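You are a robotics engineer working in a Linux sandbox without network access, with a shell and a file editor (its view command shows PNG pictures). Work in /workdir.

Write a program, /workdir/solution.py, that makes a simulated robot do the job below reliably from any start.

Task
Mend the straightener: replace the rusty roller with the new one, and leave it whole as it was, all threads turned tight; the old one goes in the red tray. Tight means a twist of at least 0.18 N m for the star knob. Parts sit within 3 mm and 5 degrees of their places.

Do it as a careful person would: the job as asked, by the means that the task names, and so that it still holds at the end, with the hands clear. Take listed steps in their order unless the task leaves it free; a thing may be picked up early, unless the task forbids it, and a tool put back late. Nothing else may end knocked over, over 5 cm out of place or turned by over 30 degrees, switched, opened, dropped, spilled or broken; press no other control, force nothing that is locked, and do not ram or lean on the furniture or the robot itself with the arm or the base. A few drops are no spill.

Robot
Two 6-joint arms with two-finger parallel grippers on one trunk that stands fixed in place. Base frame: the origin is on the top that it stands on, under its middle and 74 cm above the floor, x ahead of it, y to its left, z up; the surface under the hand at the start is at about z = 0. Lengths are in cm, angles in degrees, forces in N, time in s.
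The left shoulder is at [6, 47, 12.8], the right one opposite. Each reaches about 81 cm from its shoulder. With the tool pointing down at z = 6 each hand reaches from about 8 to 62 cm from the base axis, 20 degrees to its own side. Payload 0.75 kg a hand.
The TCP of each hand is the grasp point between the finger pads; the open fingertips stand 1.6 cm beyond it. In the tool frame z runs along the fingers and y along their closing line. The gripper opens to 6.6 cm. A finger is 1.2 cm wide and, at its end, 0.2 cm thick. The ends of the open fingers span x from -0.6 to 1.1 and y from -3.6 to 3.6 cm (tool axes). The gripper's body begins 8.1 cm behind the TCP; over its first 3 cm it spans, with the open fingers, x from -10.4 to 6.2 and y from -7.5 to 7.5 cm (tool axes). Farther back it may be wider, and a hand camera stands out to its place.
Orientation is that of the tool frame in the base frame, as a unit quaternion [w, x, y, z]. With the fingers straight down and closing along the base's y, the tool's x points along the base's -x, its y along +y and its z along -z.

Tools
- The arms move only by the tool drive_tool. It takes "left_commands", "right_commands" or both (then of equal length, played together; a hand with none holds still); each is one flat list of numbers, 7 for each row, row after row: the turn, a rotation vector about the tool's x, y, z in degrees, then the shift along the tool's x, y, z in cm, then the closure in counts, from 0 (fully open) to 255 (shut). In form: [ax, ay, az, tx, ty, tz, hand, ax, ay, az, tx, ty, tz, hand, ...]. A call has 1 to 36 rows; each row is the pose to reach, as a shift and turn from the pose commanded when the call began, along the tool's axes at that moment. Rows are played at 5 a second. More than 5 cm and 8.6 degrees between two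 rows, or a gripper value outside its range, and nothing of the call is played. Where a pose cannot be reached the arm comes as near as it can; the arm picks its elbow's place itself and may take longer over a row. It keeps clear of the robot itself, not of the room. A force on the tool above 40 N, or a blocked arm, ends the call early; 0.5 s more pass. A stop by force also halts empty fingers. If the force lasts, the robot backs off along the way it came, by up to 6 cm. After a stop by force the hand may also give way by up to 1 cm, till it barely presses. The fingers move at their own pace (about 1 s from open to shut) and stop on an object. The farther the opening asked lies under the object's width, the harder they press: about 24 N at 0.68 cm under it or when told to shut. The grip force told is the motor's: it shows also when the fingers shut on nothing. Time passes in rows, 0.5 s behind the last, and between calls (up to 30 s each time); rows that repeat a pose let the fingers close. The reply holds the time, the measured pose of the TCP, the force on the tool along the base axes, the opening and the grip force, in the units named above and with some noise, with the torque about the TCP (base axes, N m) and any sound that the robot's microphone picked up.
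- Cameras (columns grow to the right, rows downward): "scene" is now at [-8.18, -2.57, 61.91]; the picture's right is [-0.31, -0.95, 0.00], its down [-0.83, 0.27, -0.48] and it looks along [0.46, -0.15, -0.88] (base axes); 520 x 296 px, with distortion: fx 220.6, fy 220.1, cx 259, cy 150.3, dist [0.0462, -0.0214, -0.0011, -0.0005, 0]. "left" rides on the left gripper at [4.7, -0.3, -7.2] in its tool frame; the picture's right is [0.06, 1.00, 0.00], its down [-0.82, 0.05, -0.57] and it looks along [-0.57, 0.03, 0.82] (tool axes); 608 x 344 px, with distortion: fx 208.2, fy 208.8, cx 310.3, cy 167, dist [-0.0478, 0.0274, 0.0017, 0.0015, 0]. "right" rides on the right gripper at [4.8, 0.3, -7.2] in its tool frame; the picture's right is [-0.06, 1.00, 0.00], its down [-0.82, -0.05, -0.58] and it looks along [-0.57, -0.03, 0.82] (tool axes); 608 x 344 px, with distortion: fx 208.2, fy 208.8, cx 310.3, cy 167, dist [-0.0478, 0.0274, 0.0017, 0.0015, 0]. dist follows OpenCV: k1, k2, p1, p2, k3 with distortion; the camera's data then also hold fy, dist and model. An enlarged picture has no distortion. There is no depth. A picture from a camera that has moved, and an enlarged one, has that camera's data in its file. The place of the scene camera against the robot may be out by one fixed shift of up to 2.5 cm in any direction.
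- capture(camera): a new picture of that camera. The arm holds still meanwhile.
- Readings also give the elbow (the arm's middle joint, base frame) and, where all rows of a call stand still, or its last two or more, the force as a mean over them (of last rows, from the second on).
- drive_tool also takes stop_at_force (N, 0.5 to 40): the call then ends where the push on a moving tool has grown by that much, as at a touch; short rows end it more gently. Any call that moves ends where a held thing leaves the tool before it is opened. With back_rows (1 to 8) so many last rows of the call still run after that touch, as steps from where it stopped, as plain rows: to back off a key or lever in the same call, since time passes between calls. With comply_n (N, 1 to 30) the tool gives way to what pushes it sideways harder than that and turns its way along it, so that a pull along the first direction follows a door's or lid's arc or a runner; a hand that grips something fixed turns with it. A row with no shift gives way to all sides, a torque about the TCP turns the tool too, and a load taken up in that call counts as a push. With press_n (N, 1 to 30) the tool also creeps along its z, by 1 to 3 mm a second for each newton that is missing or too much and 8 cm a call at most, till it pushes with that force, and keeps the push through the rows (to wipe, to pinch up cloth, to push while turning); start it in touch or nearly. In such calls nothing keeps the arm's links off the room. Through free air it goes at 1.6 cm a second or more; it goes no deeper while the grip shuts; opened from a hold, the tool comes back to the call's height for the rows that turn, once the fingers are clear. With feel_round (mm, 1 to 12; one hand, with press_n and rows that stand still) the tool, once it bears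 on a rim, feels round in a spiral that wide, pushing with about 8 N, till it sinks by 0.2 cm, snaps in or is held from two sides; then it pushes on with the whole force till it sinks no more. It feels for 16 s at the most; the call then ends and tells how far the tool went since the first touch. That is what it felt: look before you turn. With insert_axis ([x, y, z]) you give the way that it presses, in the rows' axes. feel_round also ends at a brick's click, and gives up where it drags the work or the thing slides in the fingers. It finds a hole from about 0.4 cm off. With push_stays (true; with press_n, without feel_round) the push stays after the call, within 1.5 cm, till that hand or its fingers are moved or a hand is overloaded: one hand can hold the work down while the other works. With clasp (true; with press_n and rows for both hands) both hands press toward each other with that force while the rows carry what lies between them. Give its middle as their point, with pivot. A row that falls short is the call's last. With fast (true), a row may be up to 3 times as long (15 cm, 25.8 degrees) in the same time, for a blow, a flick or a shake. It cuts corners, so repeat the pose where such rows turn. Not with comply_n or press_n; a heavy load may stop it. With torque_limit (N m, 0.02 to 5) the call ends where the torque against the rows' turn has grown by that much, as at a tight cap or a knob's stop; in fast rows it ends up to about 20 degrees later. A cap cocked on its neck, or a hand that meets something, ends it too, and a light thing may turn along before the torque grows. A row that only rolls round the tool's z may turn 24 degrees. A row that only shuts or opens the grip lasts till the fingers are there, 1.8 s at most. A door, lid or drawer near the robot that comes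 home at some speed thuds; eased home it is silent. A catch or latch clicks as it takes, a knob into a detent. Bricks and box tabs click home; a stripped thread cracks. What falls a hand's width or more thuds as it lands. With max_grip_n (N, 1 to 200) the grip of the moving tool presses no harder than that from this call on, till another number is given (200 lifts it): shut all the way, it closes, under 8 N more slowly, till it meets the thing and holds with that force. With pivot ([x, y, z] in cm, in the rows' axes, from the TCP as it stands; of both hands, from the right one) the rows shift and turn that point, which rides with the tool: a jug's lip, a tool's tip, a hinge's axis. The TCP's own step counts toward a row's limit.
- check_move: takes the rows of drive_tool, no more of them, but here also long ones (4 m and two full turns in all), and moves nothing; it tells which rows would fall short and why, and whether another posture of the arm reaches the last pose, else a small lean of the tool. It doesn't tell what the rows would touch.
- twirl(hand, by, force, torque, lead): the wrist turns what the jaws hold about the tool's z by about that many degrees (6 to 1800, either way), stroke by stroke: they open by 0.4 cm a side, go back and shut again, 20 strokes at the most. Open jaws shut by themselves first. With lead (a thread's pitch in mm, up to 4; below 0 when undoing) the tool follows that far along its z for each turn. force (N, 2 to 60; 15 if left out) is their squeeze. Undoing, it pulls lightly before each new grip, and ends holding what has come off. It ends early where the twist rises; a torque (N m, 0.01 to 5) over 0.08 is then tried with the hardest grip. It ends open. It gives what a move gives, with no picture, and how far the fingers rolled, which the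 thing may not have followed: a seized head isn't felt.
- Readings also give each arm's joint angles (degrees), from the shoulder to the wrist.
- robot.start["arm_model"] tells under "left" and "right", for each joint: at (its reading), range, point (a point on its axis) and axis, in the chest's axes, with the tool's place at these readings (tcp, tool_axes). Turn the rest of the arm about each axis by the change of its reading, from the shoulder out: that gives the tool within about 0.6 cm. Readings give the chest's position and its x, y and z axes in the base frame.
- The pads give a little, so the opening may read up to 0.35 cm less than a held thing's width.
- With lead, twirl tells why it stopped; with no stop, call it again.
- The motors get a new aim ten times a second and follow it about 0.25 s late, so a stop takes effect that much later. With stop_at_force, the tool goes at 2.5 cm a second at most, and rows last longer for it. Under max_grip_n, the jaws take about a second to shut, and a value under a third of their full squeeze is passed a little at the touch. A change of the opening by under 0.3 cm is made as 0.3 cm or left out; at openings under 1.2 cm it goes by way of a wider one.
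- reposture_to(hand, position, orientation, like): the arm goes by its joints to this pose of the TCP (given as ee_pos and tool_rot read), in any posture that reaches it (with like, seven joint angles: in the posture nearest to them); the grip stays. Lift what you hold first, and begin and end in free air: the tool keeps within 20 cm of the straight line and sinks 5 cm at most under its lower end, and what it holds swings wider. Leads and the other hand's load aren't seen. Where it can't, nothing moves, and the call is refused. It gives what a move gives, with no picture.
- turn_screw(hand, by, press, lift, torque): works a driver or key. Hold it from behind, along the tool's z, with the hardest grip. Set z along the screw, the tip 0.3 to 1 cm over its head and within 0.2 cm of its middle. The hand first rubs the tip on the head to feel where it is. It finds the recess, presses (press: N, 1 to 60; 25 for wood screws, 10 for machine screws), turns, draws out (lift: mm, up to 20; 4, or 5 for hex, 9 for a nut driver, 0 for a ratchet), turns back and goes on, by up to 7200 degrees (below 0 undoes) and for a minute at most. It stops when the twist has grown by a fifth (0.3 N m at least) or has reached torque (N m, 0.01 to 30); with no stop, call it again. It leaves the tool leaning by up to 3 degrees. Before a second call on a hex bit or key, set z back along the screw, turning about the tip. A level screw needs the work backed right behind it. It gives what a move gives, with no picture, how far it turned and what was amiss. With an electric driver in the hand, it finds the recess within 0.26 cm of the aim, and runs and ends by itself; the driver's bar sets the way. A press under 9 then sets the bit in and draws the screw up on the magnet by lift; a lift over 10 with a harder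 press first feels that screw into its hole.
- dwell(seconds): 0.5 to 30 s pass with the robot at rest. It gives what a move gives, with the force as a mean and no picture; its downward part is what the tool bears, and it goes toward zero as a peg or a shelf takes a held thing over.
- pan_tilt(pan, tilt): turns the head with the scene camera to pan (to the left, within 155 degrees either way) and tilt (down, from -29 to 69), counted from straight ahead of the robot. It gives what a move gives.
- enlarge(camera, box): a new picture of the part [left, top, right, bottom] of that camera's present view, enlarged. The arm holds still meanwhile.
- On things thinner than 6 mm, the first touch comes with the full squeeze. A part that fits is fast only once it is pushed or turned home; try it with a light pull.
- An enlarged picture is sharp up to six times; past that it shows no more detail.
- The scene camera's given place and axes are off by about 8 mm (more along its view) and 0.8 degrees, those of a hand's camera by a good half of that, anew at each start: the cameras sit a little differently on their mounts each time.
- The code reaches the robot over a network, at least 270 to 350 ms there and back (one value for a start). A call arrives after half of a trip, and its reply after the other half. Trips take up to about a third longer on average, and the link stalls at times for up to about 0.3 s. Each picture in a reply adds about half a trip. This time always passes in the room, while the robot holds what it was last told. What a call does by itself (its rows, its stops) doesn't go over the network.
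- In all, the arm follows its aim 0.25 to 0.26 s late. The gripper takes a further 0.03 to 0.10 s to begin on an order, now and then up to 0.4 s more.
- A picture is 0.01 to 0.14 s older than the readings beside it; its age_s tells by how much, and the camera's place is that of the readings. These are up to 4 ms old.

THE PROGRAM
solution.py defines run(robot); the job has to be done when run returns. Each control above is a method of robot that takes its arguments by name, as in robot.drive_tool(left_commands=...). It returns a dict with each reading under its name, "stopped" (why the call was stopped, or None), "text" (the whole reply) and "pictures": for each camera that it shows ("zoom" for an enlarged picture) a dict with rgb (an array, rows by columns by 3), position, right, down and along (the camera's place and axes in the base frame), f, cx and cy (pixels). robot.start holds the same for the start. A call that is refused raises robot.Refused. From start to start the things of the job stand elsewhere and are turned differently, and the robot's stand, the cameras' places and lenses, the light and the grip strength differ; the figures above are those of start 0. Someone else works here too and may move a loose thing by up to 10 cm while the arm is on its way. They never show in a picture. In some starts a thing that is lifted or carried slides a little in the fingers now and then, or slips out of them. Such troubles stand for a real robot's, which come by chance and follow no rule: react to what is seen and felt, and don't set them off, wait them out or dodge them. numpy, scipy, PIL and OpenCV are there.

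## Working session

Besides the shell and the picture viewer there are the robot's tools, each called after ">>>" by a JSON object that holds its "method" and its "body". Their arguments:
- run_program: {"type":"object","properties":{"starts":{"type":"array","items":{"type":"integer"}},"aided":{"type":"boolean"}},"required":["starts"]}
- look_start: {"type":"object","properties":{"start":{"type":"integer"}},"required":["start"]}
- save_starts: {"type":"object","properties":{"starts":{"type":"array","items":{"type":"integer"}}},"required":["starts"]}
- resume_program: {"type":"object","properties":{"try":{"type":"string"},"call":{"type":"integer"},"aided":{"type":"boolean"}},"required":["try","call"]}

Start 0 reads:
time: 0.0
left_ee_pos: [39.67, 46.98, 28.44]
left_tool_rot: [-0.009, 0.003, 1.0, 0.0]
left_contact_force: [0.1, 0.7, -0.7]
left_wrist_torque: [0.0, 0.03, -0.04]
left_grip_width: 6.59
left_gripper_force: 0.0
left_joint angles: [0.0, -2.7, 0.0, 82.5, -0.1, 101.4, -0.3]
left_elbow: [10.51, 46.99, 43.1]
right_ee_pos: [34.73, -38.01, 29.11]
right_tool_rot: [-0.009, -0.001, 1.0, -0.003]
right_contact_force: [-0.2, 0.3, -1.1]
right_wrist_torque: [-0.01, 0.02, 0.0]
right_grip_width: 6.59
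right_gripper_force: 0.1
right_joint angles: [17.4, -9.3, 0.0, 88.3, -0.1, 102.1, 17.2]
right_elbow: [6.99, -46.69, 43.4]
chest position: [0.01, -0.0, 12.8]
chest axes: [[1.0, -0.0002, 0.0], [0.0002, 1.0, 0.0], [0.0, 0.0, 1.0]]
head pan, tilt: [-18.1, 61.2]
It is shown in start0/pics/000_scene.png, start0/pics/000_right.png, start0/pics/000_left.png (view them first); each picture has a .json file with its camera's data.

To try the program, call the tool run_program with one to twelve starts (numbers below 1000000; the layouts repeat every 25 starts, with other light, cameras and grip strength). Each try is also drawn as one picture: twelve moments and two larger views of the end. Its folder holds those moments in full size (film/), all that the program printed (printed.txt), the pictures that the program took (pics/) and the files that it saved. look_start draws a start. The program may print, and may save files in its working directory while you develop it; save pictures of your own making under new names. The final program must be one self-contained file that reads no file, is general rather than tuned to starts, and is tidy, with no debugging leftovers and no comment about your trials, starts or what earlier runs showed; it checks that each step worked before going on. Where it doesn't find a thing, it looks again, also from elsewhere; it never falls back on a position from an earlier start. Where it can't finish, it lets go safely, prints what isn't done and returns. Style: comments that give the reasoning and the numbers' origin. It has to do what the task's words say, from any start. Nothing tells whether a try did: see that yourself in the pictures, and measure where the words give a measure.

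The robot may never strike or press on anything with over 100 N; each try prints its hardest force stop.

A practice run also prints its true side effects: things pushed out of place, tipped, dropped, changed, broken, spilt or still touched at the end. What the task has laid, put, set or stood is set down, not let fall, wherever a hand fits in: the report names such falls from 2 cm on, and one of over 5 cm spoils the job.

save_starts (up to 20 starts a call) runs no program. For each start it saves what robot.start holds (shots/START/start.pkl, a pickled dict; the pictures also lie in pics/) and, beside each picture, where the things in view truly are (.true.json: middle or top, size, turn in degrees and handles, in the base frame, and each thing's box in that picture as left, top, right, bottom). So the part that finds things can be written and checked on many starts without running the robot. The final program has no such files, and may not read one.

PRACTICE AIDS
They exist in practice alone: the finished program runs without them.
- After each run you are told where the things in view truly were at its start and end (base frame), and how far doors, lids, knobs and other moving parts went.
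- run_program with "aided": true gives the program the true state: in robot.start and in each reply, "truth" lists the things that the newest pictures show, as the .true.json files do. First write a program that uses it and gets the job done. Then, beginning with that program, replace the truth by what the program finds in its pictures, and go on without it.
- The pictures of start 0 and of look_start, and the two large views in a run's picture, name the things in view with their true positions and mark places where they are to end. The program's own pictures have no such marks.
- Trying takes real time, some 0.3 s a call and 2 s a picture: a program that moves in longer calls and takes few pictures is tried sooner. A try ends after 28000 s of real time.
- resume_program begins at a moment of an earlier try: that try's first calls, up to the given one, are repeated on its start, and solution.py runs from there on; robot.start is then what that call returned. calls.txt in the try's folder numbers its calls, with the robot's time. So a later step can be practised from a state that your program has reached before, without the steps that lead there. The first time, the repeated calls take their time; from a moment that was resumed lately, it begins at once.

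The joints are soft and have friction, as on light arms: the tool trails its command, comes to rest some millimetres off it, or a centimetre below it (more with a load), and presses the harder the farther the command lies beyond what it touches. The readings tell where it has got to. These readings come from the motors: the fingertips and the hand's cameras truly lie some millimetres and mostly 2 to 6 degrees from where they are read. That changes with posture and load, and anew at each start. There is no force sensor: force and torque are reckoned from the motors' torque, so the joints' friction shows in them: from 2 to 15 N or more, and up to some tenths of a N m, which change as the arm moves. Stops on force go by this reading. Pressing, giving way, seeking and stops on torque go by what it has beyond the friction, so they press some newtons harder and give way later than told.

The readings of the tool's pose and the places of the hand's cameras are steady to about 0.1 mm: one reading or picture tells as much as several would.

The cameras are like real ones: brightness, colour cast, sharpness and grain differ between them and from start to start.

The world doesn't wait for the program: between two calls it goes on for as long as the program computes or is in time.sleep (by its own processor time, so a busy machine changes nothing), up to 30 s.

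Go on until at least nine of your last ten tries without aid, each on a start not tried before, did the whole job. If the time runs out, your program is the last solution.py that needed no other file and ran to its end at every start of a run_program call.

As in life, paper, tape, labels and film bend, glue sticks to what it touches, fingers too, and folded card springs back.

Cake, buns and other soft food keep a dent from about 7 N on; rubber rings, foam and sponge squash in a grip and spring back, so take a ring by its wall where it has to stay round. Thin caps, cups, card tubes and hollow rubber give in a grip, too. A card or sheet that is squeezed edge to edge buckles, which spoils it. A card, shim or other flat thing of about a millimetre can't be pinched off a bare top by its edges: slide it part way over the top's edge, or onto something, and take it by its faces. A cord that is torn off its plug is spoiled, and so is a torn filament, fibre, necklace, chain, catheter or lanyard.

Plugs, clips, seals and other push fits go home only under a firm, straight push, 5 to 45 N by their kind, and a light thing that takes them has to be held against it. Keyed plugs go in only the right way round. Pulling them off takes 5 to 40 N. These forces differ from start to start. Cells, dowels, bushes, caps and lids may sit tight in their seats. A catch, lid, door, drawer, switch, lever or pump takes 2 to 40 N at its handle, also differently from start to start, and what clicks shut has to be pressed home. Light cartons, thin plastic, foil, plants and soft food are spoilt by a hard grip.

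```bash
cd /workdir; ls -laR . | head -50; cat start0/pics/*.json; nproc; free -g; python3 -V
```

```text
.:
total 16
drwxr-xr-x  4 agent agent 4096 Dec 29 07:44 .
drwxr-xr-x 22 root  root  4096 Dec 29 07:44 ..
drwxr-xr-x  2 agent agent 4096 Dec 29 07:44 pics
drwxr-xr-x  3 agent agent 4096 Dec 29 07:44 start0

./pics:
total 8
drwxr-xr-x 2 agent agent 4096 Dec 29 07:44 .
drwxr-xr-x 4 agent agent 4096 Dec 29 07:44 ..

./start0:
total 12
drwxr-xr-x 3 agent agent 4096 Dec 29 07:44 .
drwxr-xr-x 4 agent agent 4096 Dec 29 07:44 ..
drwxr-xr-x 2 agent agent 4096 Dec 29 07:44 pics

./start0/pics:
total 788
drwxr-xr-x 2 agent agent   4096 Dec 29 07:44 .
drwxr-xr-x 3 agent agent   4096 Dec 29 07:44 ..
-rw-r--r-- 1 agent agent    269 Jan  1  1970 000_left.json
-rw-r--r-- 1 agent agent 254958 Jan  1  1970 000_left.png
-rw-r--r-- 1 agent agent    274 Jan  1  1970 000_right.json
-rw-r--r-- 1 agent agent 271669 Jan  1  1970 000_right.png
-rw-r--r-- 1 agent agent    274 Jan  1  1970 000_scene.json
-rw-r--r-- 1 agent agent 249873 Jan  1  1970 000_scene.png
{"position": [35.08, 46.74, 35.6], "right": [-0.0549, 0.9985, 0.0014], "down": [0.8269, 0.0446, 0.5607], "along": [0.5598, 0.032, -0.828], "f": 208.2, "cx": 310.3, "cy": 167.0, "fy": 208.8, "dist": [-0.0478, 0.0274, 0.0017, 0.0015, 0], "model": "radial", "age_s": 0.11}{"position": [30.02, -37.69, 36.23], "right": [0.0561, 0.9984, -0.0077], "down": [0.8261, -0.042, 0.5621], "along": [0.5608, -0.0379, -0.827], "f": 208.2, "cx": 310.3, "cy": 167.0, "fy": 208.8, "dist": [-0.0478, 0.0274, 0.0017, 0.0015, 0], "model": "radial", "age_s": 0.111}{"position": [-8.18, -2.57, 61.91], "right": [-0.3116, -0.9502, 0.0], "down": [-0.8329, 0.2731, -0.4812], "along": [0.4573, -0.15, -0.8766], "f": 220.6, "cx": 259.0, "cy": 150.3, "fy": 220.1, "dist": [0.0462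, -0.0214, -0.0011, -0.0005, 0], "model": "radial", "age_s": 0.114}2
               total        used        free      shared  buff/cache   available
Mem:               3           0           3           0           0           3
Swap:              0           0           0
Python 3.13.15
```

View /workdir/start0/pics/000_scene.png

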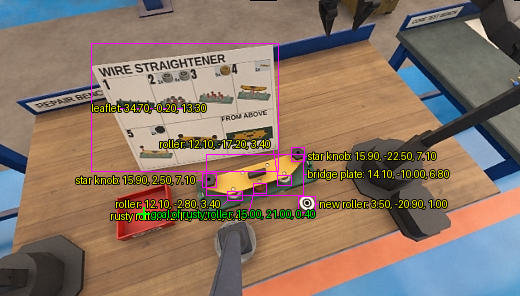

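View /workdir/start0/pics/000_right.png

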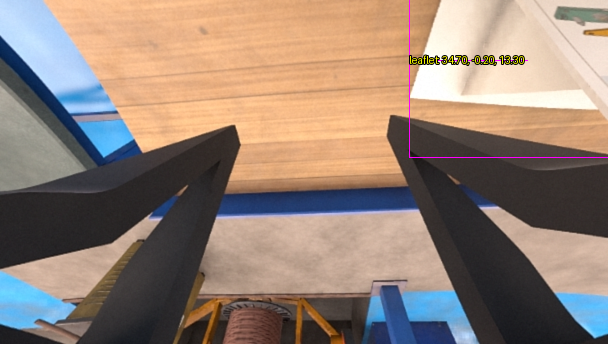

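View /workdir/start0/pics/000_left.png

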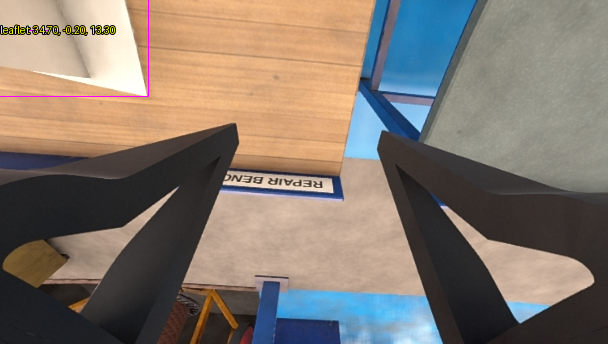

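>>> {"method": "save_starts", "body": {"starts": [0,1,2,3,4,5,6,7,8,9,10,11,12,13,14,15,16,17,18,19]}}

```text
shots/0: start.pkl, pics/000_scene.true.json, pics/000_right.true.json, pics/000_left.true.json
shots/1: start.pkl, pics/000_scene.true.json, pics/000_right.true.json, pics/000_left.true.json
shots/2: start.pkl, pics/000_scene.true.json, pics/000_right.true.json, pics/000_left.true.json
shots/3: start.pkl, pics/000_scene.true.json, pics/000_right.true.json, pics/000_left.true.json
shots/4: start.pkl, pics/000_scene.true.json, pics/000_right.true.json, pics/000_left.true.json
shots/5: start.pkl, pics/000_scene.true.json, pics/000_right.true.json, pics/000_left.true.json
shots/6: start.pkl, pics/000_scene.true.json, pics/000_right.true.json, pics/000_left.true.json
shots/7: start.pkl, pics/000_scene.true.json, pics/000_right.true.json, pics/000_left.true.json
shots/8: start.pkl, pics/000_scene.true.json, pics/000_right.true.json, pics/000_left.true.json
shots/9: start.pkl, pics/000_scene.true.json, pics/000_right.true.json, pics/000_left.true.json
shots/10: start.pkl, pics/000_scene.true.json, pics/000_right.true.json, pics/000_left.true.json
shots/11: start.pkl, pics/000_scene.true.json, pics/000_right.true.json, pics/000_left.true.json
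shots/12: start.pkl, pics/000_scene.true.json, pics/000_right.true.json, pics/000_left.true.json
shots/13: start.pkl, pics/000_scene.true.json, pics/000_right.true.json, pics/000_left.true.json
shots/14: start.pkl, pics/000_scene.true.json, pics/000_right.true.json, pics/000_left.true.json
shots/15: start.pkl, pics/000_scene.true.json, pics/000_right.true.json, pics/000_left.true.json
shots/16: start.pkl, pics/000_scene.true.json, pics/000_right.true.json, pics/000_left.true.json
shots/17: start.pkl, pics/000_scene.true.json, pics/000_right.true.json, pics/000_left.true.json
shots/18: start.pkl, pics/000_scene.true.json, pics/000_right.true.json, pics/000_left.true.json
shots/19: start.pkl, pics/000_scene.true.json, pics/000_right.true.json, pics/000_left.true.json
```

>>> {"method": "look_start", "body": {"start": 1}}

```text
time: 0.0
left_ee_pos: [39.43, 46.82, 20.19]
left_tool_rot: [-0.009, 0.001, 1.0, 0.001]
left_contact_force: [-0.1, -0.4, 0.5]
left_wrist_torque: [0.03, 0.01, 0.04]
left_grip_width: 6.61
left_gripper_force: 0.0
left_joint angles: [0.4, -3.8, 0.0, 99.4, -0.1, 85.5, 0.2]
left_elbow: [10.0, 46.98, 43.1]
right_ee_pos: [25.64, -33.11, 35.37]
right_tool_rot: [-0.007, -0.001, 1.0, -0.005]
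right_contact_force: [0.1, 0.1, 0.0]
right_wrist_torque: [0.03, 0.02, -0.01]
right_grip_width: 6.61
right_gripper_force: 0.1
right_joint angles: [35.2, -16.9, 0.0, 83.1, 0.0, 114.9, 35.1]
right_elbow: [3.51, -48.7, 43.2]
chest position: [-0.01, -0.0, 12.78]
chest axes: [[1.0, 0.0, 0.0], [0.0, 1.0, 0.0], [0.0, 0.0, 1.0]]
head pan, tilt: [-20.4, 61.8]
pictures: runs/002_start1/pics/000_scene.png, runs/002_start1/pics/000_right.png, runs/002_start1/pics/000_left.png
```

```bash
cd /workdir; ls -R shots/0; cat shots/0/pics/000_scene.true.json; echo; python3 -c "
import pickle
d=pickle.load(open('shots/0/start.pkl','rb'))
for k,v in d.items():
    if k=='pictures':
        for c,p in v.items(): print(c,{a:(b if a!='rgb' else b.shape) for a,b in p.items()})
    else: print(k,':',v)
"; pip list 2>/dev/null
```

```text
shots/0:
pics
start.pkl

shots/0/pics:
000_left.json
000_left.png
000_left.true.json
000_right.json
000_right.png
000_right.true.json
000_scene.json
000_scene.png
000_scene.true.json
{"time_s": 0.0, "things": [{"name": "roller", "centre": [12.1, -2.8, 3.4], "size": [4.0, 4.0, 2.0], "yaw": -90.0, "tilt": 0, "foot_top_z": [2.4, 4.4], "box": [227, 191, 242, 200]}, {"name": "new roller", "centre": [3.5, -20.9, 1.0], "size": [4.0, 4.0, 2.0], "yaw": -82.0, "tilt": 0, "foot_top_z": [0.0, 2.0], "box": [298, 196, 315, 212]}, {"name": "roller", "centre": [12.1, -17.2, 3.4], "size": [4.0, 4.0, 2.0], "yaw": -90.0, "tilt": 0, "foot_top_z": [2.4, 4.4], "box": [277, 175, 291, 185]}, {"name": "bridge plate", "centre": [14.1, -10.0, 6.8], "size": [27.8, 6.0, 2.6], "yaw": -90.0, "tilt": 0, "foot_top_z": [5.5, 8.1], "handles": [[14.0, -10.0, 7.2]], "box": [206, 154, 303, 195]}, {"name": "star knob", "centre": [15.9, 2.5, 7.1], "size": [3.5, 3.5, 2.1], "yaw": -90.0, "tilt": 0, "foot_top_z":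 [6.1, 8.2], "box": [202, 173, 216, 187]}, {"name": "star knob", "centre": [15.9, -22.5, 7.1], "size": [3.5, 3.5, 2.1], "yaw": -90.0, "tilt": 0, "foot_top_z": [6.1, 8.2], "box": [291, 147, 304, 161]}, {"name": "rusty roller", "centre": [12.1, -10.0, 3.4], "size": [4.0, 4.0, 2.0], "yaw": -90.0, "tilt": 0, "foot_top_z": [2.4, 4.4], "box": [253, 183, 266, 193]}, {"name": "red tray", "top": [15.0, 21.0, 0.4], "size": [12.0, 10.0], "yaw": -90.0}, {"name": "leaflet", "centre": [34.7, -0.2, 13.3], "size": [42.0, 19.3, 26.5], "yaw": -98.0, "tilt": 0, "foot_top_z": [0.0, 26.5], "box": [91, 43, 278, 171]}]}
stopped : None
text : time: 0.0
left_ee_pos: [39.67, 46.98, 28.44]
left_tool_rot: [-0.009, 0.003, 1.0, 0.0]
left_contact_force: [0.1, 0.7, -0.7]
left_wrist_torque: [0.0, 0.03, -0.04]
left_grip_width: 6.59
left_gripper_force: 0.0
left_joint angles: [0.0, -2.7, 0.0, 82.5, -0.1, 101.4, -0.3]
left_elbow: [10.51, 46.99, 43.1]
right_ee_pos: [34.73, -38.01, 29.11]
right_tool_rot: [-0.009, -0.001, 1.0, -0.003]
right_contact_force: [-0.2, 0.3, -1.1]
right_wrist_torque: [-0.01, 0.02, 0.0]
right_grip_width: 6.59
right_gripper_force: 0.1
right_joint angles: [17.4, -9.3, 0.0, 88.3, -0.1, 102.1, 17.2]
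right_elbow: [6.99, -46.69, 43.4]
chest position: [0.01, -0.0, 12.8]
chest axes: [[1.0, -0.0002, 0.0], [0.0002, 1.0, 0.0], [0.0, 0.0, 1.0]]
head pan, tilt: [-18.1, 61.2]
time : 0.0
left_ee_pos : [39.67, 46.98, 28.44]
left_tool_rot : [-0.009, 0.003, 1.0, 0.0]
left_contact_force : [0.1, 0.7, -0.7]
left_wrist_torque : [0.0, 0.03, -0.04]
left_grip_width : 6.59
left_gripper_force : 0.0
left_joint angles : [0.0, -2.7, 0.0, 82.5, -0.1, 101.4, -0.3]
left_elbow : [10.51, 46.99, 43.1]
right_ee_pos : [34.73, -38.01, 29.11]
right_tool_rot : [-0.009, -0.001, 1.0, -0.003]
right_contact_force : [-0.2, 0.3, -1.1]
right_wrist_torque : [-0.01, 0.02, 0.0]
right_grip_width : 6.59
right_gripper_force : 0.1
right_joint angles : [17.4, -9.3, 0.0, 88.3, -0.1, 102.1, 17.2]
right_elbow : [6.99, -46.69, 43.4]
chest position : [0.01, -0.0, 12.8]
chest axes : [[1.0, -0.0002, 0.0], [0.0002, 1.0, 0.0], [0.0, 0.0, 1.0]]
head pan, tilt : [-18.1, 61.2]
scene {'position': array([-8.18, -2.57, 61.91]), 'right': array([-0.3116, -0.9502,  0.    ]), 'down': array([-0.8329,  0.2731, -0.4812]), 'along': array([ 0.4573, -0.15  , -0.8766]), 'f': 220.6, 'cx': 259.0, 'cy': 150.3, 'fy': 220.1, 'dist': array([ 0.0462, -0.0214, -0.0011, -0.0005,  0.    ]), 'model': 'radial', 'age_s': 0.114, 'rgb': (296, 520, 3)}
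right {'position': array([ 30.02, -37.69,  36.23]), 'right': array([ 0.0561,  0.9984, -0.0077]), 'down': array([ 0.8261, -0.042 ,  0.5621]), 'along': array([ 0.5608, -0.0379, -0.827 ]), 'f': 208.2, 'cx': 310.3, 'cy': 167.0, 'fy': 208.8, 'dist': array([-0.0478,  0.0274,  0.0017,  0.0015,  0.    ]), 'model': 'radial', 'age_s': 0.111, 'rgb': (344, 608, 3)}
left {'position': array([35.08, 46.74, 35.6 ]), 'right': array([-0.0549,  0.9985,  0.0014]), 'down': array([0.8269, 0.0446, 0.5607]), 'along': array([ 0.5598,  0.032 , -0.828 ]), 'f': 208.2, 'cx': 310.3, 'cy': 167.0, 'fy': 208.8, 'dist': array([-0.0478,  0.0274,  0.0017,  0.0015,  0.    ]), 'model': 'radial', 'age_s': 0.11, 'rgb': (344, 608, 3)}
arm_model : {'left': {'at': [0.05, -2.75, 0.01, 82.47, -0.05, 101.37, -0.34], 'range': [[-175.0, 175.0], [-104.0, 70.0], [0.0, 0.0], [2.0, 178.0], [-175.0, 175.0], [-105.0, 126.0], [-175.0, 175.0]], 'point': [[6.0, 47.0, -4.8], [6.0, 47.0, 0.0], [6.0, 47.0, 0.0], [10.51, 47.0, 30.25], [30.19, 46.98, 33.82], [40.03, 46.97, 35.61], [39.83, 46.98, 25.13]], 'axis': [[0.0, 0.0, -1.0], [0.0008, 1.0, 0.0], [0.0, 0.0, 0.0], [0.0008, 1.0, 0.0], [-0.984, 0.0008, -0.1784], [0.0006, 1.0, 0.0009], [0.0191, -0.0009, 0.9998]], 'slides': [False, False, False, False, False, False, False], 'tcp': [39.65, 46.99, 15.64], 'tool_axes': [[-0.9998, 0.0058, 0.0183], [0.0058, 1.0, 0.0008], [-0.0183, 0.0009, -0.9998]]}, 'right': {'at': [17.41, -9.33, 0.0, 88.34, -0.06, 102.09, 17.2], 'range': [[-175.0, 175.0], [-104.0, 70.0], [0.0, 0.0], [2.0, 178.0], [-175.0, 175.0], [-105.0, 126.0], [-175.0, 175.0]], 'point': [[6.0, -47.0, -4.8], [6.0, -47.0, 0.0], [6.0, -47.0, 0.0], [6.96, -46.7, 30.57], [25.7, -40.82, 34.39], [35.06, -37.88, 36.29], [34.88, -37.95, 25.82]], 'axis': [[0.0, 0.0, 1.0], [-0.2993, 0.9542, 0.0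], [0.0, 0.0, 0.0], [-0.2993, 0.9542, 0.0], [0.9367, 0.2938, 0.1906], [-0.2991, 0.9542, -0.001], [-0.0179, -0.0066, -0.9998]], 'slides': [False, False, False, False, False, False, False], 'tcp': [34.71, -38.02, 16.32], 'tool_axes': [[-0.9998, -0.0027, 0.0172], [-0.0028, 1.0, -0.0066], [-0.0171, -0.0066, -0.9998]]}}
```

>>> {"method": "save_starts", "body": {"starts": [20,21,22,23,24,25,26,27,28,29]}}

```text
shots/20: start.pkl, pics/000_scene.true.json, pics/000_right.true.json, pics/000_left.true.json
shots/21: start.pkl, pics/000_scene.true.json, pics/000_right.true.json, pics/000_left.true.json
shots/22: start.pkl, pics/000_scene.true.json, pics/000_right.true.json, pics/000_left.true.json
shots/23: start.pkl, pics/000_scene.true.json, pics/000_right.true.json, pics/000_left.true.json
shots/24: start.pkl, pics/000_scene.true.json, pics/000_right.true.json, pics/000_left.true.json
shots/25: start.pkl, pics/000_scene.true.json, pics/000_right.true.json, pics/000_left.true.json
shots/26: start.pkl, pics/000_scene.true.json, pics/000_right.true.json, pics/000_left.true.json
shots/27: start.pkl, pics/000_scene.true.json, pics/000_right.true.json, pics/000_left.true.json
shots/28: start.pkl, pics/000_scene.true.json, pics/000_right.true.json, pics/000_left.true.json
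shots/29: start.pkl, pics/000_scene.true.json, pics/000_right.true.json, pics/000_left.true.json
```

```bash
cd /workdir; python3 -c "
import json,pickle
for s in range(30):
    t=json.load(open(f'shots/{s}/pics/000_scene.true.json'))
    d=pickle.load(open(f'shots/{s}/start.pkl','rb'))
    print('---',s,d['head pan, tilt'],d['pictures']['scene']['position'],round(d['pictures']['scene']['f']),d['left_ee_pos'],d['right_ee_pos'])
    for x in t['things']:
        print('   ',x['name'],x.get('centre',x.get('top')),x['size'],x['yaw'],x.get('handles',''))
" > layouts.txt; head -120 layouts.txt; python3 -c "import cv2,scipy,numpy,PIL;print(cv2.__version__,scipy.__version__,numpy.__version__,PIL.__version__)"; python3 -c "import matplotlib; print(matplotlib.__version__)"; python3 -c "import torch"; python3 -c "import mujoco"; which gcc g++ cc
```

```text
--- 0 [-18.1, 61.2] [-8.18 -2.57 61.91] 221 [39.67, 46.98, 28.44] [34.73, -38.01, 29.11]
    roller [12.1, -2.8, 3.4] [4.0, 4.0, 2.0] -90.0 
    new roller [3.5, -20.9, 1.0] [4.0, 4.0, 2.0] -82.0 
    roller [12.1, -17.2, 3.4] [4.0, 4.0, 2.0] -90.0 
    bridge plate [14.1, -10.0, 6.8] [27.8, 6.0, 2.6] -90.0 [[14.0, -10.0, 7.2]]
    star knob [15.9, 2.5, 7.1] [3.5, 3.5, 2.1] -90.0 
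    star knob [15.9, -22.5, 7.1] [3.5, 3.5, 2.1] -90.0 
    rusty roller [12.1, -10.0, 3.4] [4.0, 4.0, 2.0] -90.0 
    red tray [15.0, 21.0, 0.4] [12.0, 10.0] -90.0 
    leaflet [34.7, -0.2, 13.3] [42.0, 19.3, 26.5] -98.0 
--- 1 [-20.4, 61.8] [-8.38 -2.83 61.82] 235 [39.43, 46.82, 20.19] [25.64, -33.11, 35.37]
    roller [12.1, -2.8, 3.4] [4.0, 4.0, 2.0] -90.0 
    roller [15.9, -6.4, 3.4] [4.0, 4.0, 2.0] -90.0 
    new roller [3.6, -21.9, 1.0] [4.0, 4.0, 2.0] -116.0 
    roller [15.9, -13.6, 3.4] [4.0, 4.0, 2.0] -90.0 
    roller [12.1, -17.2, 3.4] [4.0, 4.0, 2.0] -90.0 
    bridge plate [14.1, -10.0, 6.8] [27.8, 6.0, 2.6] -90.0 [[14.0, -10.0, 7.2]]
    star knob [15.9, 2.5, 7.1] [3.5, 3.5, 2.1] -90.0 
    star knob [15.9, -22.5, 7.1] [3.5, 3.5, 2.1] -90.0 
    rusty roller [12.1, -10.0, 3.4] [4.0, 4.0, 2.0] -90.0 
    red tray [15.0, 21.0, 0.4] [12.0, 10.0] -90.0 
    red tray [15.0, 21.0, 1.8] [13.0, 11.0, 3.5] -90.0 
    leaflet [38.1, -4.4, 13.3] [42.0, 19.3, 26.5] -101.0 
--- 2 [-25.2, 68.8] [-9.78 -2.93 60.91] 200 [39.65, 46.9, 28.3] [33.22, -36.78, 29.0]
    roller [12.1, -2.8, 3.4] [4.0, 4.0, 2.0] -90.0 
    new roller [-2.6, -31.9, 1.0] [4.0, 4.0, 2.0] -35.0 
    roller [12.1, -17.2, 3.4] [4.0, 4.0, 2.0] -90.0 
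    bridge plate [14.1, -10.0, 6.8] [27.8, 6.0, 2.6] -90.0 [[14.0, -10.0, 7.2]]
    star knob [15.9, 2.5, 7.1] [3.5, 3.5, 2.1] -90.0 
    star knob [15.9, -22.5, 7.1] [3.5, 3.5, 2.1] -90.0 
    rusty roller [12.1, -10.0, 3.4] [4.0, 4.0, 2.0] -90.0 
    red tray [15.0, 21.0, 0.4] [12.0, 10.0] -90.0 
    leaflet [38.8, -9.7, 13.3] [42.0, 19.3, 26.5] -79.0 
    red tray [15.0, 21.0, 1.8] [13.0, 11.0, 3.5] -90.0 
--- 3 [-10.2, 68.2] [-9.13 -1.23 60.97] 224 [39.43, 46.94, 20.15] [27.3, -31.78, 34.27]
    roller [12.1, -2.8, 3.4] [4.0, 4.0, 2.0] -90.0 
    new roller [5.7, -31.6, 1.0] [4.0, 4.0, 2.0] -127.0 
    roller [12.1, -17.2, 3.4] [4.0, 4.0, 2.0] -90.0 
    bridge plate [14.1, -10.0, 6.8] [27.8, 6.0, 2.6] -90.0 [[14.0, -10.0, 7.2]]
    star knob [15.9, 2.5, 7.1] [3.5, 3.5, 2.1] -90.0 
    star knob [15.9, -22.5, 7.1] [3.5, 3.5, 2.1] -90.0 
    rusty roller [12.1, -10.0, 3.4] [4.0, 4.0, 2.0] -90.0 
    red tray [15.0, 21.0, 0.4] [12.0, 10.0] -90.0 
    red tray [15.0, 21.0, 1.8] [13.0, 11.0, 3.5] -90.0 
    leaflet [40.3, -1.1, 13.3] [42.0, 19.3, 26.5] -98.0 
--- 4 [-23.3, 68.8] [-9.68 -2.72 60.91] 188 [30.02, 46.98, 32.15] [28.99, -30.19, 32.65]
    roller [12.1, -2.8, 3.4] [4.0, 4.0, 2.0] -90.0 
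    new roller [2.5, -22.4, 1.0] [4.0, 4.0, 2.0] 139.0 
    roller [12.1, -17.2, 3.4] [4.0, 4.0, 2.0] -90.0 
    bridge plate [14.1, -10.0, 6.8] [27.8, 6.0, 2.6] -90.0 [[14.0, -10.0, 7.2]]
    star knob [15.9, 2.5, 7.1] [3.5, 3.5, 2.1] -90.0 
    star knob [15.9, -22.5, 7.1] [3.5, 3.5, 2.1] -90.0 
    rusty roller [12.1, -10.0, 3.4] [4.0, 4.0, 2.0] -90.0 
    red tray [15.0, 21.0, 0.4] [12.0, 10.0] -90.0 
    leaflet [43.1, -3.2, 13.3] [42.0, 19.3, 26.5] -90.0 
    red tray [15.0, 21.0, 1.8] [13.0, 11.0, 3.5] -90.0 
--- 5 [-29.9, 67.3] [-9.81 -3.56 61.08] 199 [39.55, 47.04, 23.13] [32.41, -37.75, 23.83]
    roller [12.1, -2.8, 3.4] [4.0, 4.0, 2.0] -90.0 
    new roller [8.4, -34.4, 1.0] [4.0, 4.0, 2.0] 116.0 
    roller [12.1, -17.2, 3.4] [4.0, 4.0, 2.0] -90.0 
    bridge plate [14.1, -10.0, 6.8] [27.8, 6.0, 2.6] -90.0 [[14.0, -10.0, 7.2]]
    star knob [15.9, 2.5, 7.1] [3.5, 3.5, 2.1] -90.0 
    star knob [15.9, -22.5, 7.1] [3.5, 3.5, 2.1] -90.0 
    rusty roller [12.1, -10.0, 3.4] [4.0, 4.0, 2.0] -90.0 
    red tray [15.0, 21.0, 0.4] [12.0, 10.0] -90.0 
    leaflet [42.6, -0.7, 13.3] [42.0, 19.3, 26.5] -92.0 
    red tray [15.0, 21.0, 1.8] [13.0, 11.0, 3.5] -90.0 
--- 6 [-11.0, 68.8] [-9.25 -1.31 60.91] 229 [39.42, 46.84, 20.2] [27.54, -31.54, 34.42]
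    roller [12.1, -2.8, 3.4] [4.0, 4.0, 2.0] -90.0 
    new roller [22.4, -11.7, 1.0] [4.0, 4.0, 2.0] -37.0 
    roller [12.1, -17.2, 3.4] [4.0, 4.0, 2.0] -90.0 
    bridge plate [14.1, -10.0, 6.8] [27.8, 6.0, 2.6] -90.0 [[14.0, -10.0, 7.2]]
    star knob [15.9, 2.5, 7.1] [3.5, 3.5, 2.1] -90.0 
    star knob [15.9, -22.5, 7.1] [3.5, 3.5, 2.1] -90.0 
    rusty roller [12.1, -10.0, 3.4] [4.0, 4.0, 2.0] -90.0 
    red tray [15.0, 21.0, 0.4] [12.0, 10.0] -90.0 
    leaflet [42.1, -13.7, 13.3] [42.0, 19.3, 26.5] -74.0 
    red tray [15.0, 21.0, 1.8] [13.0, 11.0, 3.5] -90.0 
--- 7 [9.3, 68.0] [-9.07  1.14 61.01] 195 [39.5, 46.89, 20.23] [29.17, -30.06, 34.76]
    roller [12.1, -2.8, 3.4] [4.0, 4.0, 2.0] -90.0 
    new roller [3.1, -25.6, 1.0] [4.0, 4.0, 2.0] -74.0 
    roller [12.1, -17.2, 3.4] [4.0, 4.0, 2.0] -90.0 
    bridge plate [14.1, -10.0, 6.8] [27.8, 6.0, 2.6] -90.0 [[14.0, -10.0, 7.2]]
    star knob [15.9, 2.5, 7.1] [3.5, 3.5, 2.1] -90.0 
    star knob [15.9, -22.5, 7.1] [3.5, 3.5, 2.1] -90.0 
    rusty roller [12.1, -10.0, 3.4] [4.0, 4.0, 2.0] -90.0 
    red tray [15.0, 21.0, 0.4] [12.0, 10.0] -90.0 
    red tray [15.0, 21.0, 1.8] [13.0, 11.0, 3.5] -90.0 
    leaflet [35.2, 1.0, 13.3] [42.0, 19.3, 26.5] -93.0 
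--- 8 [10.9, 68.8] [-9.25  1.3  60.91] 233 [39.61, 47.1, 26.13] [26.22, -36.25, 26.87]
    roller [12.1, -2.8, 3.4] [4.0, 4.0, 2.0] -90.0 
    new roller [2.4, -16.1, 1.0] [4.0, 4.0, 2.0] -17.0 
    roller [12.1, -17.2, 3.4] [4.0, 4.0, 2.0] -90.0 
    bridge plate [14.1, -10.0, 6.8] [27.8, 6.0, 2.6] -90.0 [[14.0, -10.0, 7.2]]
    star knob [15.9, 2.5, 7.1] [3.5, 3.5, 2.1] -90.0 
    star knob [15.9, -22.5, 7.1] [3.5, 3.5, 2.1] -90.0 
    rusty roller [12.1, -10.0, 3.4] [4.0, 4.0, 2.0] -90.0 
    red tray [15.0, 21.0, 0.4] [12.0, 10.0] -90.0 
    leaflet [41.2, -20.1, 13.3] [42.0, 19.3, 26.5] -78.0 
    red tray [15.0, 21.0, 1.8] [13.0, 11.0, 3.5] -90.0 
--- 9 [20.1, 68.8] [-9.54  2.37 60.91] 192 [39.68, 47.12, 28.85] [28.56, -43.29, 29.54]
    roller [12.1, -2.8, 3.4] [4.0, 4.0, 2.0] -90.0 
    new roller [0.7, -18.7, 1.0] [4.0, 4.0, 2.0] -19.0 
    roller [12.1, -17.2, 3.4] [4.0, 4.0, 2.0] -90.0 
    bridge plate [14.1, -10.0, 6.8] [27.8, 6.0, 2.6] -90.0 [[14.0, -10.0, 7.2]]
    star knob [15.9, 2.5, 7.1] [3.5, 3.5, 2.1] -90.0 
    star knob [15.9, -22.5, 7.1] [3.5, 3.5, 2.1] -90.0 
    rusty roller [12.1, -10.0, 3.4] [4.0, 4.0, 2.0] -90.0 
    red tray [15.0, 21.0, 0.4] [12.0, 10.0] -90.0 
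    leaflet [38.8, -6.1, 13.3] [42.0, 19.3, 26.5] -84.0 
--- 10 [-23.7, 68.8] [-9.7  -2.77 60.91] 195 [39.45, 47.13, 20.19] [27.51, -31.56, 34.39]
    roller [12.1, -2.8, 3.4] [4.0, 4.0, 2.0] -90.0 
    new roller [12.1, -32.1, 1.0] [4.0, 4.0, 2.0] -19.0 
    roller [12.1, -17.2, 3.4] [4.0, 4.0, 2.0] -90.0 
    bridge plate [14.1, -10.0, 6.8] [27.8, 6.0, 2.6] -90.0 [[14.0, -10.0, 7.2]]
    star knob [15.9, 2.5, 7.1] [3.5, 3.5, 2.1] -90.0 
    star knob [15.9, -22.5, 7.1] [3.5, 3.5, 2.1] -90.0 
    rusty roller [12.1, -10.0, 3.4] [4.0, 4.0, 2.0] -90.0 
    red tray [15.0, 21.0, 0.4] [12.0, 10.0] -90.0 
    leaflet [41.0, -7.5, 13.3] [42.0, 19.3, 26.5] -103.0 
4.12.0 1.16.1 2.3.5 12.3.0Traceback (most recent call last):
  File "<string>", line 1, in <module>
    import matplotlib; print(matplotlib.__version__)
    ^^^^^^^^^^^^^^^^^
ModuleNotFoundError: No module named 'matplotlib'
Traceback (most recent call last):
  File "<string>", line 1, in <module>
    import torch
ModuleNotFoundError: No module named 'torch'
which: no gcc in (/usr/local/sbin:/usr/local/bin:/usr/sbin:/usr/bin:/sbin:/bin)
which: no g++ in (/usr/local/sbin:/usr/local/bin:/usr/sbin:/usr/bin:/sbin:/bin)
which: no cc in (/usr/local/sbin:/usr/local/bin:/usr/sbin:/usr/bin:/sbin:/bin)
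```

```bash
cd /workdir; mkdir -p tmp; python3 -c "
import pickle,numpy as np
from PIL import Image
for k in range(2):
    ims=[pickle.load(open(f'shots/{s}/start.pkl','rb'))['pictures']['scene']['rgb'] for s in range(k*12,k*12+12)]
    rows=[np.hstack(ims[i*3:i*3+3]) for i in range(4)]
    Image.fromarray(np.vstack(rows)).save(f'tmp/sheet{k}.png')
"
```

```text
(no output)
```

View /workdir/tmp/sheet0.png

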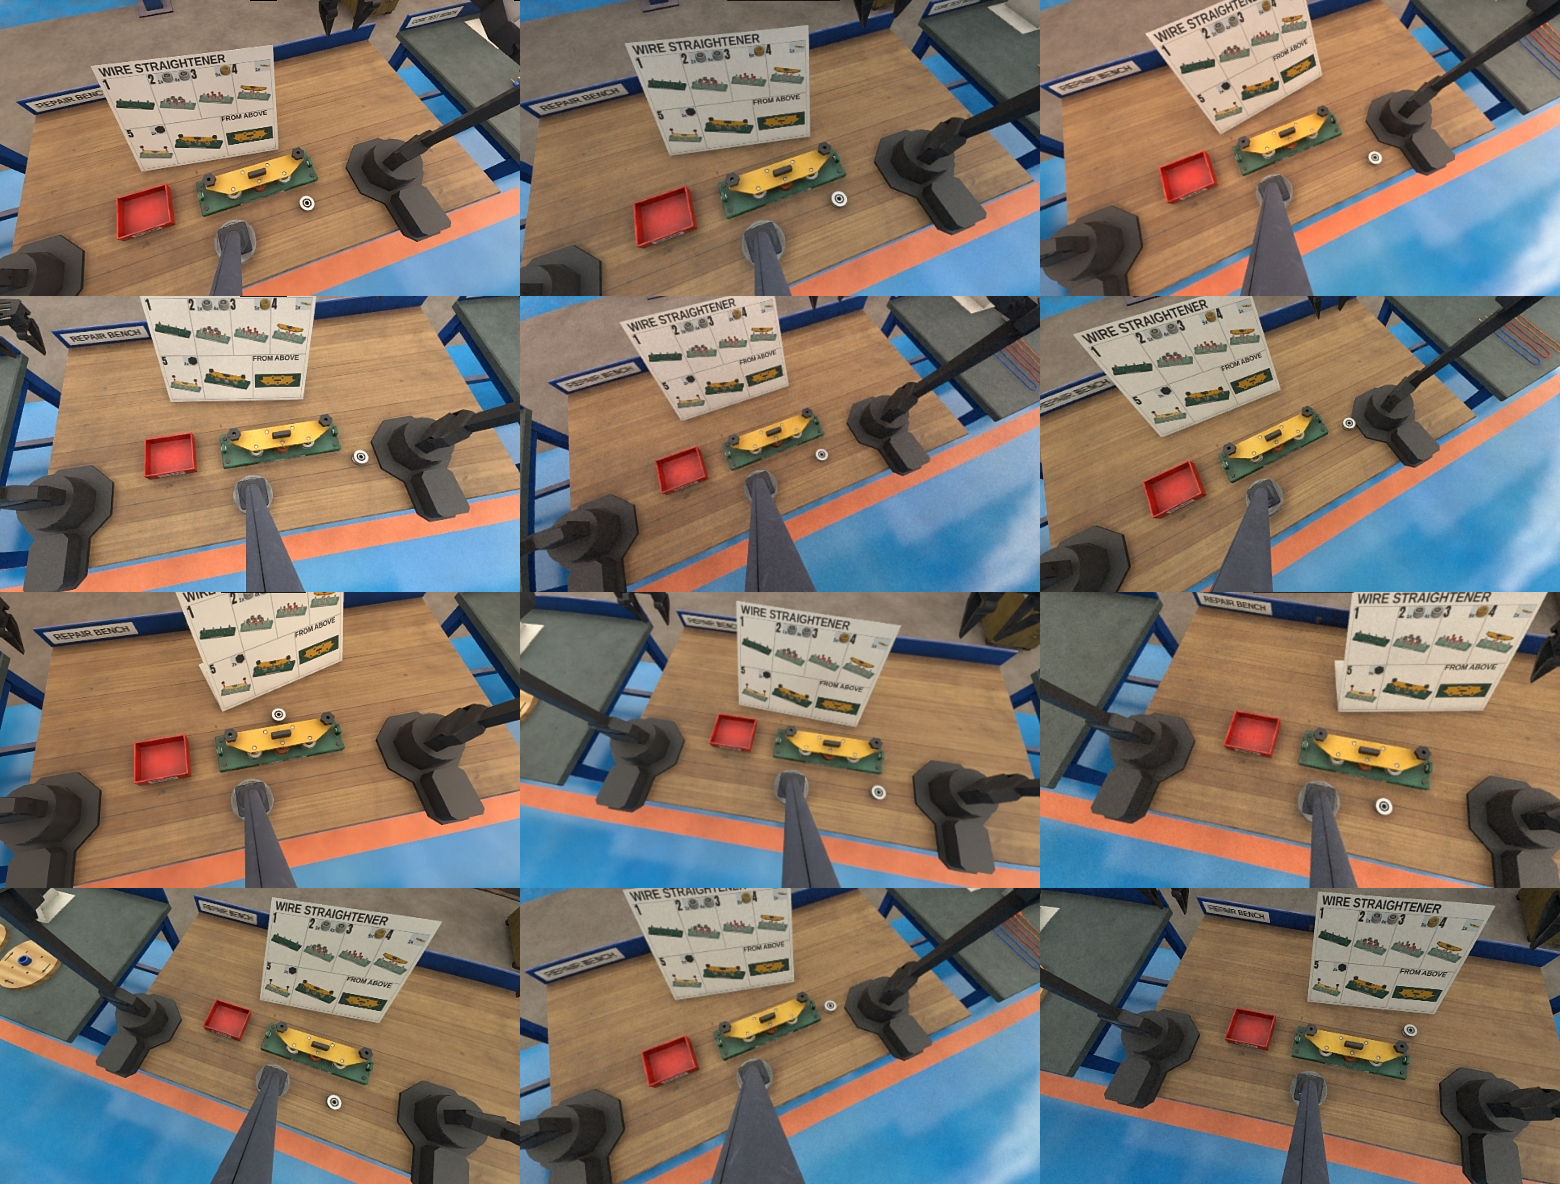

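```bash
cd /workdir; python3 -c "
import json,pickle
for s in range(30):
    t=json.load(open(f'shots/{s}/pics/000_scene.true.json'))
    d={}
    for x in t['things']: d.setdefault(x['name'],x)
    print(s,*[ (k[:6],d[k].get('centre',d[k].get('top'))[:2],d[k]['yaw']) for k in ['new roller','rusty roller','bridge plate','red tray','leaflet'] if k in d])
"
cat > solution.py <<'E'
import numpy as np
def run(robot):
    r=robot.pan_tilt(pan=0,tilt=45)
    print(r['text'])
    for box in ([150,40,400,190],[160,50,250,100],[240,50,330,100],[310,50,400,100],[160,110,250,160],[240,110,330,160],[310,110,400,160]):
        r=robot.enlarge(camera='scene',box=box)
    print(r['text']); print({k:v for k,v in r['pictures']['zoom'].items() if k!='rgb'}, r['pictures']['zoom']['rgb'].shape)
    r=robot.pan_tilt(pan=-25,tilt=69)
    for box in ([190,110,330,190],[190,130,260,180],[230,120,300,170],[260,110,330,160]):
        r=robot.enlarge(camera='scene',box=box)
    print(r['text'])
E
```

```text
0 ('new ro', [3.5, -20.9], -82.0) ('rusty ', [12.1, -10.0], -90.0) ('bridge', [14.1, -10.0], -90.0) ('red tr', [15.0, 21.0], -90.0) ('leafle', [34.7, -0.2], -98.0)
1 ('new ro', [3.6, -21.9], -116.0) ('rusty ', [12.1, -10.0], -90.0) ('bridge', [14.1, -10.0], -90.0) ('red tr', [15.0, 21.0], -90.0) ('leafle', [38.1, -4.4], -101.0)
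2 ('new ro', [-2.6, -31.9], -35.0) ('rusty ', [12.1, -10.0], -90.0) ('bridge', [14.1, -10.0], -90.0) ('red tr', [15.0, 21.0], -90.0) ('leafle', [38.8, -9.7], -79.0)
3 ('new ro', [5.7, -31.6], -127.0) ('rusty ', [12.1, -10.0], -90.0) ('bridge', [14.1, -10.0], -90.0) ('red tr', [15.0, 21.0], -90.0) ('leafle', [40.3, -1.1], -98.0)
4 ('new ro', [2.5, -22.4], 139.0) ('rusty ', [12.1, -10.0], -90.0) ('bridge', [14.1, -10.0], -90.0) ('red tr', [15.0, 21.0], -90.0) ('leafle', [43.1, -3.2], -90.0)
5 ('new ro', [8.4, -34.4], 116.0) ('rusty ', [12.1, -10.0], -90.0) ('bridge', [14.1, -10.0], -90.0) ('red tr', [15.0, 21.0], -90.0) ('leafle', [42.6, -0.7], -92.0)
6 ('new ro', [22.4, -11.7], -37.0) ('rusty ', [12.1, -10.0], -90.0) ('bridge', [14.1, -10.0], -90.0) ('red tr', [15.0, 21.0], -90.0) ('leafle', [42.1, -13.7], -74.0)
7 ('new ro', [3.1, -25.6], -74.0) ('rusty ', [12.1, -10.0], -90.0) ('bridge', [14.1, -10.0], -90.0) ('red tr', [15.0, 21.0], -90.0) ('leafle', [35.2, 1.0], -93.0)
8 ('new ro', [2.4, -16.1], -17.0) ('rusty ', [12.1, -10.0], -90.0) ('bridge', [14.1, -10.0], -90.0) ('red tr', [15.0, 21.0], -90.0) ('leafle', [41.2, -20.1], -78.0)
9 ('new ro', [0.7, -18.7], -19.0) ('rusty ', [12.1, -10.0], -90.0) ('bridge', [14.1, -10.0], -90.0) ('red tr', [15.0, 21.0], -90.0) ('leafle', [38.8, -6.1], -84.0)
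10 ('new ro', [12.1, -32.1], -19.0) ('rusty ', [12.1, -10.0], -90.0) ('bridge', [14.1, -10.0], -90.0) ('red tr', [15.0, 21.0], -90.0) ('leafle', [41.0, -7.5], -103.0)
11 ('new ro', [24.7, -27.8], -41.0) ('rusty ', [12.1, -10.0], -90.0) ('bridge', [14.1, -10.0], -90.0) ('red tr', [15.0, 21.0], -90.0) ('leafle', [40.7, -14.2], -85.0)
12 ('new ro', [22.7, -5.8], -111.0) ('rusty ', [12.1, -5.0], -90.0) ('bridge', [14.1, -5.0], -90.0) ('red tr', [15.0, 26.0], -90.0) ('leafle', [41.6, -8.1], -100.0)
13 ('new ro', [1.0, -14.9], 154.0) ('rusty ', [12.1, -5.0], -90.0) ('bridge', [14.1, -5.0], -90.0) ('red tr', [15.0, 26.0], -90.0) ('leafle', [39.2, -4.8], -93.0)
14 ('new ro', [-1.4, -13.8], 25.0) ('rusty ', [12.1, -10.0], -90.0) ('bridge', [14.1, -10.0], -90.0) ('red tr', [15.0, 21.0], -90.0)
15 ('new ro', [23.4, -24.3], 174.0) ('rusty ', [12.1, -10.0], -90.0) ('bridge', [14.1, -10.0], -90.0) ('red tr', [15.0, 21.0], -90.0)
16 ('new ro', [1.8, -12.2], 80.0) ('rusty ', [12.1, -10.0], -90.0) ('bridge', [14.1, -10.0], -90.0) ('red tr', [15.0, 21.0], -90.0)
17 ('new ro', [21.6, -28.4], -57.0) ('rusty ', [12.1, -10.0], -90.0) ('bridge', [14.1, -10.0], -90.0) ('red tr', [15.0, 21.0], -90.0) ('leafle', [35.4, -1.4], -90.0)
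18 ('new ro', [25.3, -19.1], -164.0) ('rusty ', [12.1, -10.0], -90.0) ('bridge', [14.1, -10.0], -90.0) ('red tr', [15.0, 21.0], -90.0) ('leafle', [43.2, -18.4], -81.0)
19 ('new ro', [1.3, -24.2], 125.0) ('rusty ', [12.1, -10.0], -90.0) ('bridge', [14.1, -10.0], -90.0) ('red tr', [15.0, 21.0], -90.0) ('leafle', [38.8, -5.3], -96.0)
20 ('new ro', [1.3, -11.2], -3.0) ('rusty ', [12.1, -5.0], -90.0) ('bridge', [14.1, -5.0], -90.0) ('red tr', [15.0, 26.0], -90.0) ('leafle', [36.0, -7.7], -95.0)
21 ('new ro', [-3.9, -35.2], -165.0) ('rusty ', [12.1, -10.0], -90.0) ('bridge', [14.1, -10.0], -90.0) ('red tr', [15.0, 21.0], -90.0) ('leafle', [37.5, 0.7], -104.0)
22 ('new ro', [22.9, -8.8], -51.0) ('rusty ', [12.1, -5.0], -90.0) ('bridge', [14.1, -5.0], -90.0) ('red tr', [15.0, 26.0], -90.0) ('leafle', [37.4, -1.4], -91.0)
23 ('new ro', [1.0, -22.5], -63.0) ('rusty ', [12.1, -10.0], -90.0) ('bridge', [14.1, -10.0], -90.0) ('red tr', [15.0, 21.0], -90.0) ('leafle', [42.9, -10.9], -103.0)
24 ('new ro', [26.2, -11.0], 97.0) ('rusty ', [12.1, -5.0], -90.0) ('bridge', [14.1, -5.0], -90.0) ('red tr', [15.0, 26.0], -90.0) ('leafle', [43.9, -10.4], -81.0)
25 ('new ro', [3.5, -20.9], -82.0) ('rusty ', [12.1, -10.0], -90.0) ('bridge', [14.1, -10.0], -90.0) ('red tr', [15.0, 21.0], -90.0)
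26 ('new ro', [3.6, -21.9], -116.0) ('rusty ', [12.1, -10.0], -90.0) ('bridge', [14.1, -10.0], -90.0) ('red tr', [15.0, 21.0], -90.0) ('leafle', [38.1, -4.4], -101.0)
27 ('new ro', [-2.6, -31.9], -35.0) ('rusty ', [12.1, -10.0], -90.0) ('bridge', [14.1, -10.0], -90.0) ('red tr', [15.0, 21.0], -90.0) ('leafle', [38.8, -9.7], -79.0)
28 ('new ro', [5.7, -31.6], -127.0) ('rusty ', [12.1, -10.0], -90.0) ('bridge', [14.1, -10.0], -90.0) ('red tr', [15.0, 21.0], -90.0) ('leafle', [40.3, -1.1], -98.0)
29 ('new ro', [2.5, -22.4], 139.0) ('rusty ', [12.1, -10.0], -90.0) ('bridge', [14.1, -10.0], -90.0) ('red tr', [15.0, 21.0], -90.0) ('leafle', [43.1, -3.2], -90.0)
```

>>> {"method": "run_program", "body": {"starts": [0], "aided": true}}

```text
start 0: the program ran to its end; ended at 9 s after 13 calls; force stops 0; side effects: none; picture: runs/004_start0/film.png
truly, at the start (base frame, cm): roller middle [12.1, -2.8, 3.4], turned -90.0 degrees; new roller middle [3.5, -20.9, 1.0], turned -82.0 degrees; roller middle [12.1, -17.2, 3.4], turned -90.0 degrees; bridge plate middle [14.1, -10.0, 6.8], turned -90.0 degrees; star knob middle [15.9, 2.5, 7.1], turned -90.0 degrees; star knob middle [15.9, -22.5, 7.1], turned -90.0 degrees; rusty roller middle [12.1, -10.0, 3.4], turned -90.0 degrees; red tray top [15.0, 21.0, 0.4], turned -90.0 degrees; leaflet middle [34.7, -0.2, 13.3], turned -98.0 degrees
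truly, at the end (base frame, cm): roller middle [12.1, -2.8, 3.4], turned -90.0 degrees; new roller middle [3.5, -20.9, 1.0], turned -82.0 degrees; roller middle [12.1, -17.2, 3.4], turned -90.0 degrees; brass collar middle [12.1, -17.2, 4.9], turned -90.0 degrees; bridge plate middle [14.1, -10.0, 6.8], turned -90.0 degrees; star knob middle [15.9, 2.5, 7.1], turned -90.0 degrees; star knob middle [15.9, -22.5, 7.1], turned -90.0 degrees; rusty roller middle [12.1, -10.0, 3.4], turned -90.0 degrees; red tray top [15.0, 21.0, 0.4], turned -90.0 degrees; leaflet middle [34.7, -0.2, 13.3], turned -98.0 degrees
time: 1.4
left_ee_pos: [39.67, 47.03, 28.44]
left_tool_rot: [-0.009, 0.003, 1.0, 0.001]
left_contact_force: [0.0, 0.1, 0.9]
left_wrist_torque: [-0.03, 0.02, -0.02]
left_grip_width: 6.59
left_gripper_force: 0.1
left_joint angles: [0.0, -2.7, 0.0, 82.5, -0.2, 101.4, -0.3]
left_elbow: [10.51, 46.99, 43.1]
right_ee_pos: [34.76, -38.02, 29.11]
right_tool_rot: [-0.008, -0.001, 1.0, -0.003]
right_contact_force: [0.5, 0.4, 1.1]
right_wrist_torque: [0.06, 0.07, 0.06]
right_grip_width: 6.59
right_gripper_force: 0.1
right_joint angles: [17.4, -9.3, 0.0, 88.4, -0.1, 102.0, 17.2]
right_elbow: [6.99, -46.69, 43.4]
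chest position: [0.01, -0.0, 12.8]
chest axes: [[1.0, 0.0, 0.0], [0.0, 1.0, 0.0], [0.0, 0.0, 1.0]]
head pan, tilt: [0.0, 44.9]
5.89 times; it has an f, cx and cy of its own
{'position': array([-5.350e+00, -1.000e-02,  6.461e+01]), 'right': array([-3.e-04, -1.e+00,  0.e+00]), 'down': array([-7.062e-01,  2.000e-04, -7.080e-01]), 'along': array([ 7.080e-01, -2.000e-04, -7.062e-01]), 'f': 1299.9, 'cx': -299.4, 'cy': 237.3, 'age_s': 0.112} (295, 520, 3)
5.90 times; it has an f, cx and cy of its own
```

```bash
cd /workdir; ls -R runs/004_start0 | head -70; cat runs/004_start0/calls.txt; python3 -c "
import glob,numpy as np
from PIL import Image
fs=sorted(glob.glob('runs/004_start0/pics/*zoom*.png'));print(fs)
W=Image.new('RGB',(1560,1400))
for i,f in enumerate(fs):
    im=Image.open(f);print(im.size)
    W.paste(im,((i%3)*520,(i//3)*350))
W.save('tmp/a.png')"
```

```text
runs/004_start0:
calls.txt
film
film.png
pics
printed.txt
solution.py

runs/004_start0/film:
00_0s.png
01_0s.png
02_0s.png
03_7s.png
04_7s.png
05_7s.png
06_7s.png
07_7s.png
08_7s.png
09_9s.png
10_9s.png
11_9s.png

runs/004_start0/pics:
000_left.json
000_left.png
000_right.json
000_right.png
000_scene.json
000_scene.png
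002_zoom.json
002_zoom.png
003_zoom.json
003_zoom.png
004_zoom.json
004_zoom.png
005_zoom.json
005_zoom.png
006_zoom.json
006_zoom.png
007_zoom.json
007_zoom.png
008_zoom.json
008_zoom.png
011_zoom.json
011_zoom.png
012_zoom.json
012_zoom.png
013_zoom.json
013_zoom.png
014_zoom.json
014_zoom.png
1 1.4 s pan_tilt
2 1.8 s enlarge
3 2.4 s enlarge
4 2.9 s enlarge
5 3.4 s enlarge
6 4.0 s enlarge
7 4.4 s enlarge
8 4.9 s enlarge
9 6.7 s pan_tilt
10 7.0 s enlarge
11 7.5 s enlarge
12 8.0 s enlarge
13 8.5 s enlarge
['runs/004_start0/pics/002_zoom.png', 'runs/004_start0/pics/003_zoom.png', 'runs/004_start0/pics/004_zoom.png', 'runs/004_start0/pics/005_zoom.png', 'runs/004_start0/pics/006_zoom.png', 'runs/004_start0/pics/007_zoom.png', 'runs/004_start0/pics/008_zoom.png', 'runs/004_start0/pics/011_zoom.png', 'runs/004_start0/pics/012_zoom.png', 'runs/004_start0/pics/013_zoom.png', 'runs/004_start0/pics/014_zoom.png']
(520, 295)
(520, 295)
(520, 295)
(520, 295)
(520, 295)
(520, 295)
(520, 295)
(520, 295)
(520, 295)
(520, 295)
(520, 295)
```

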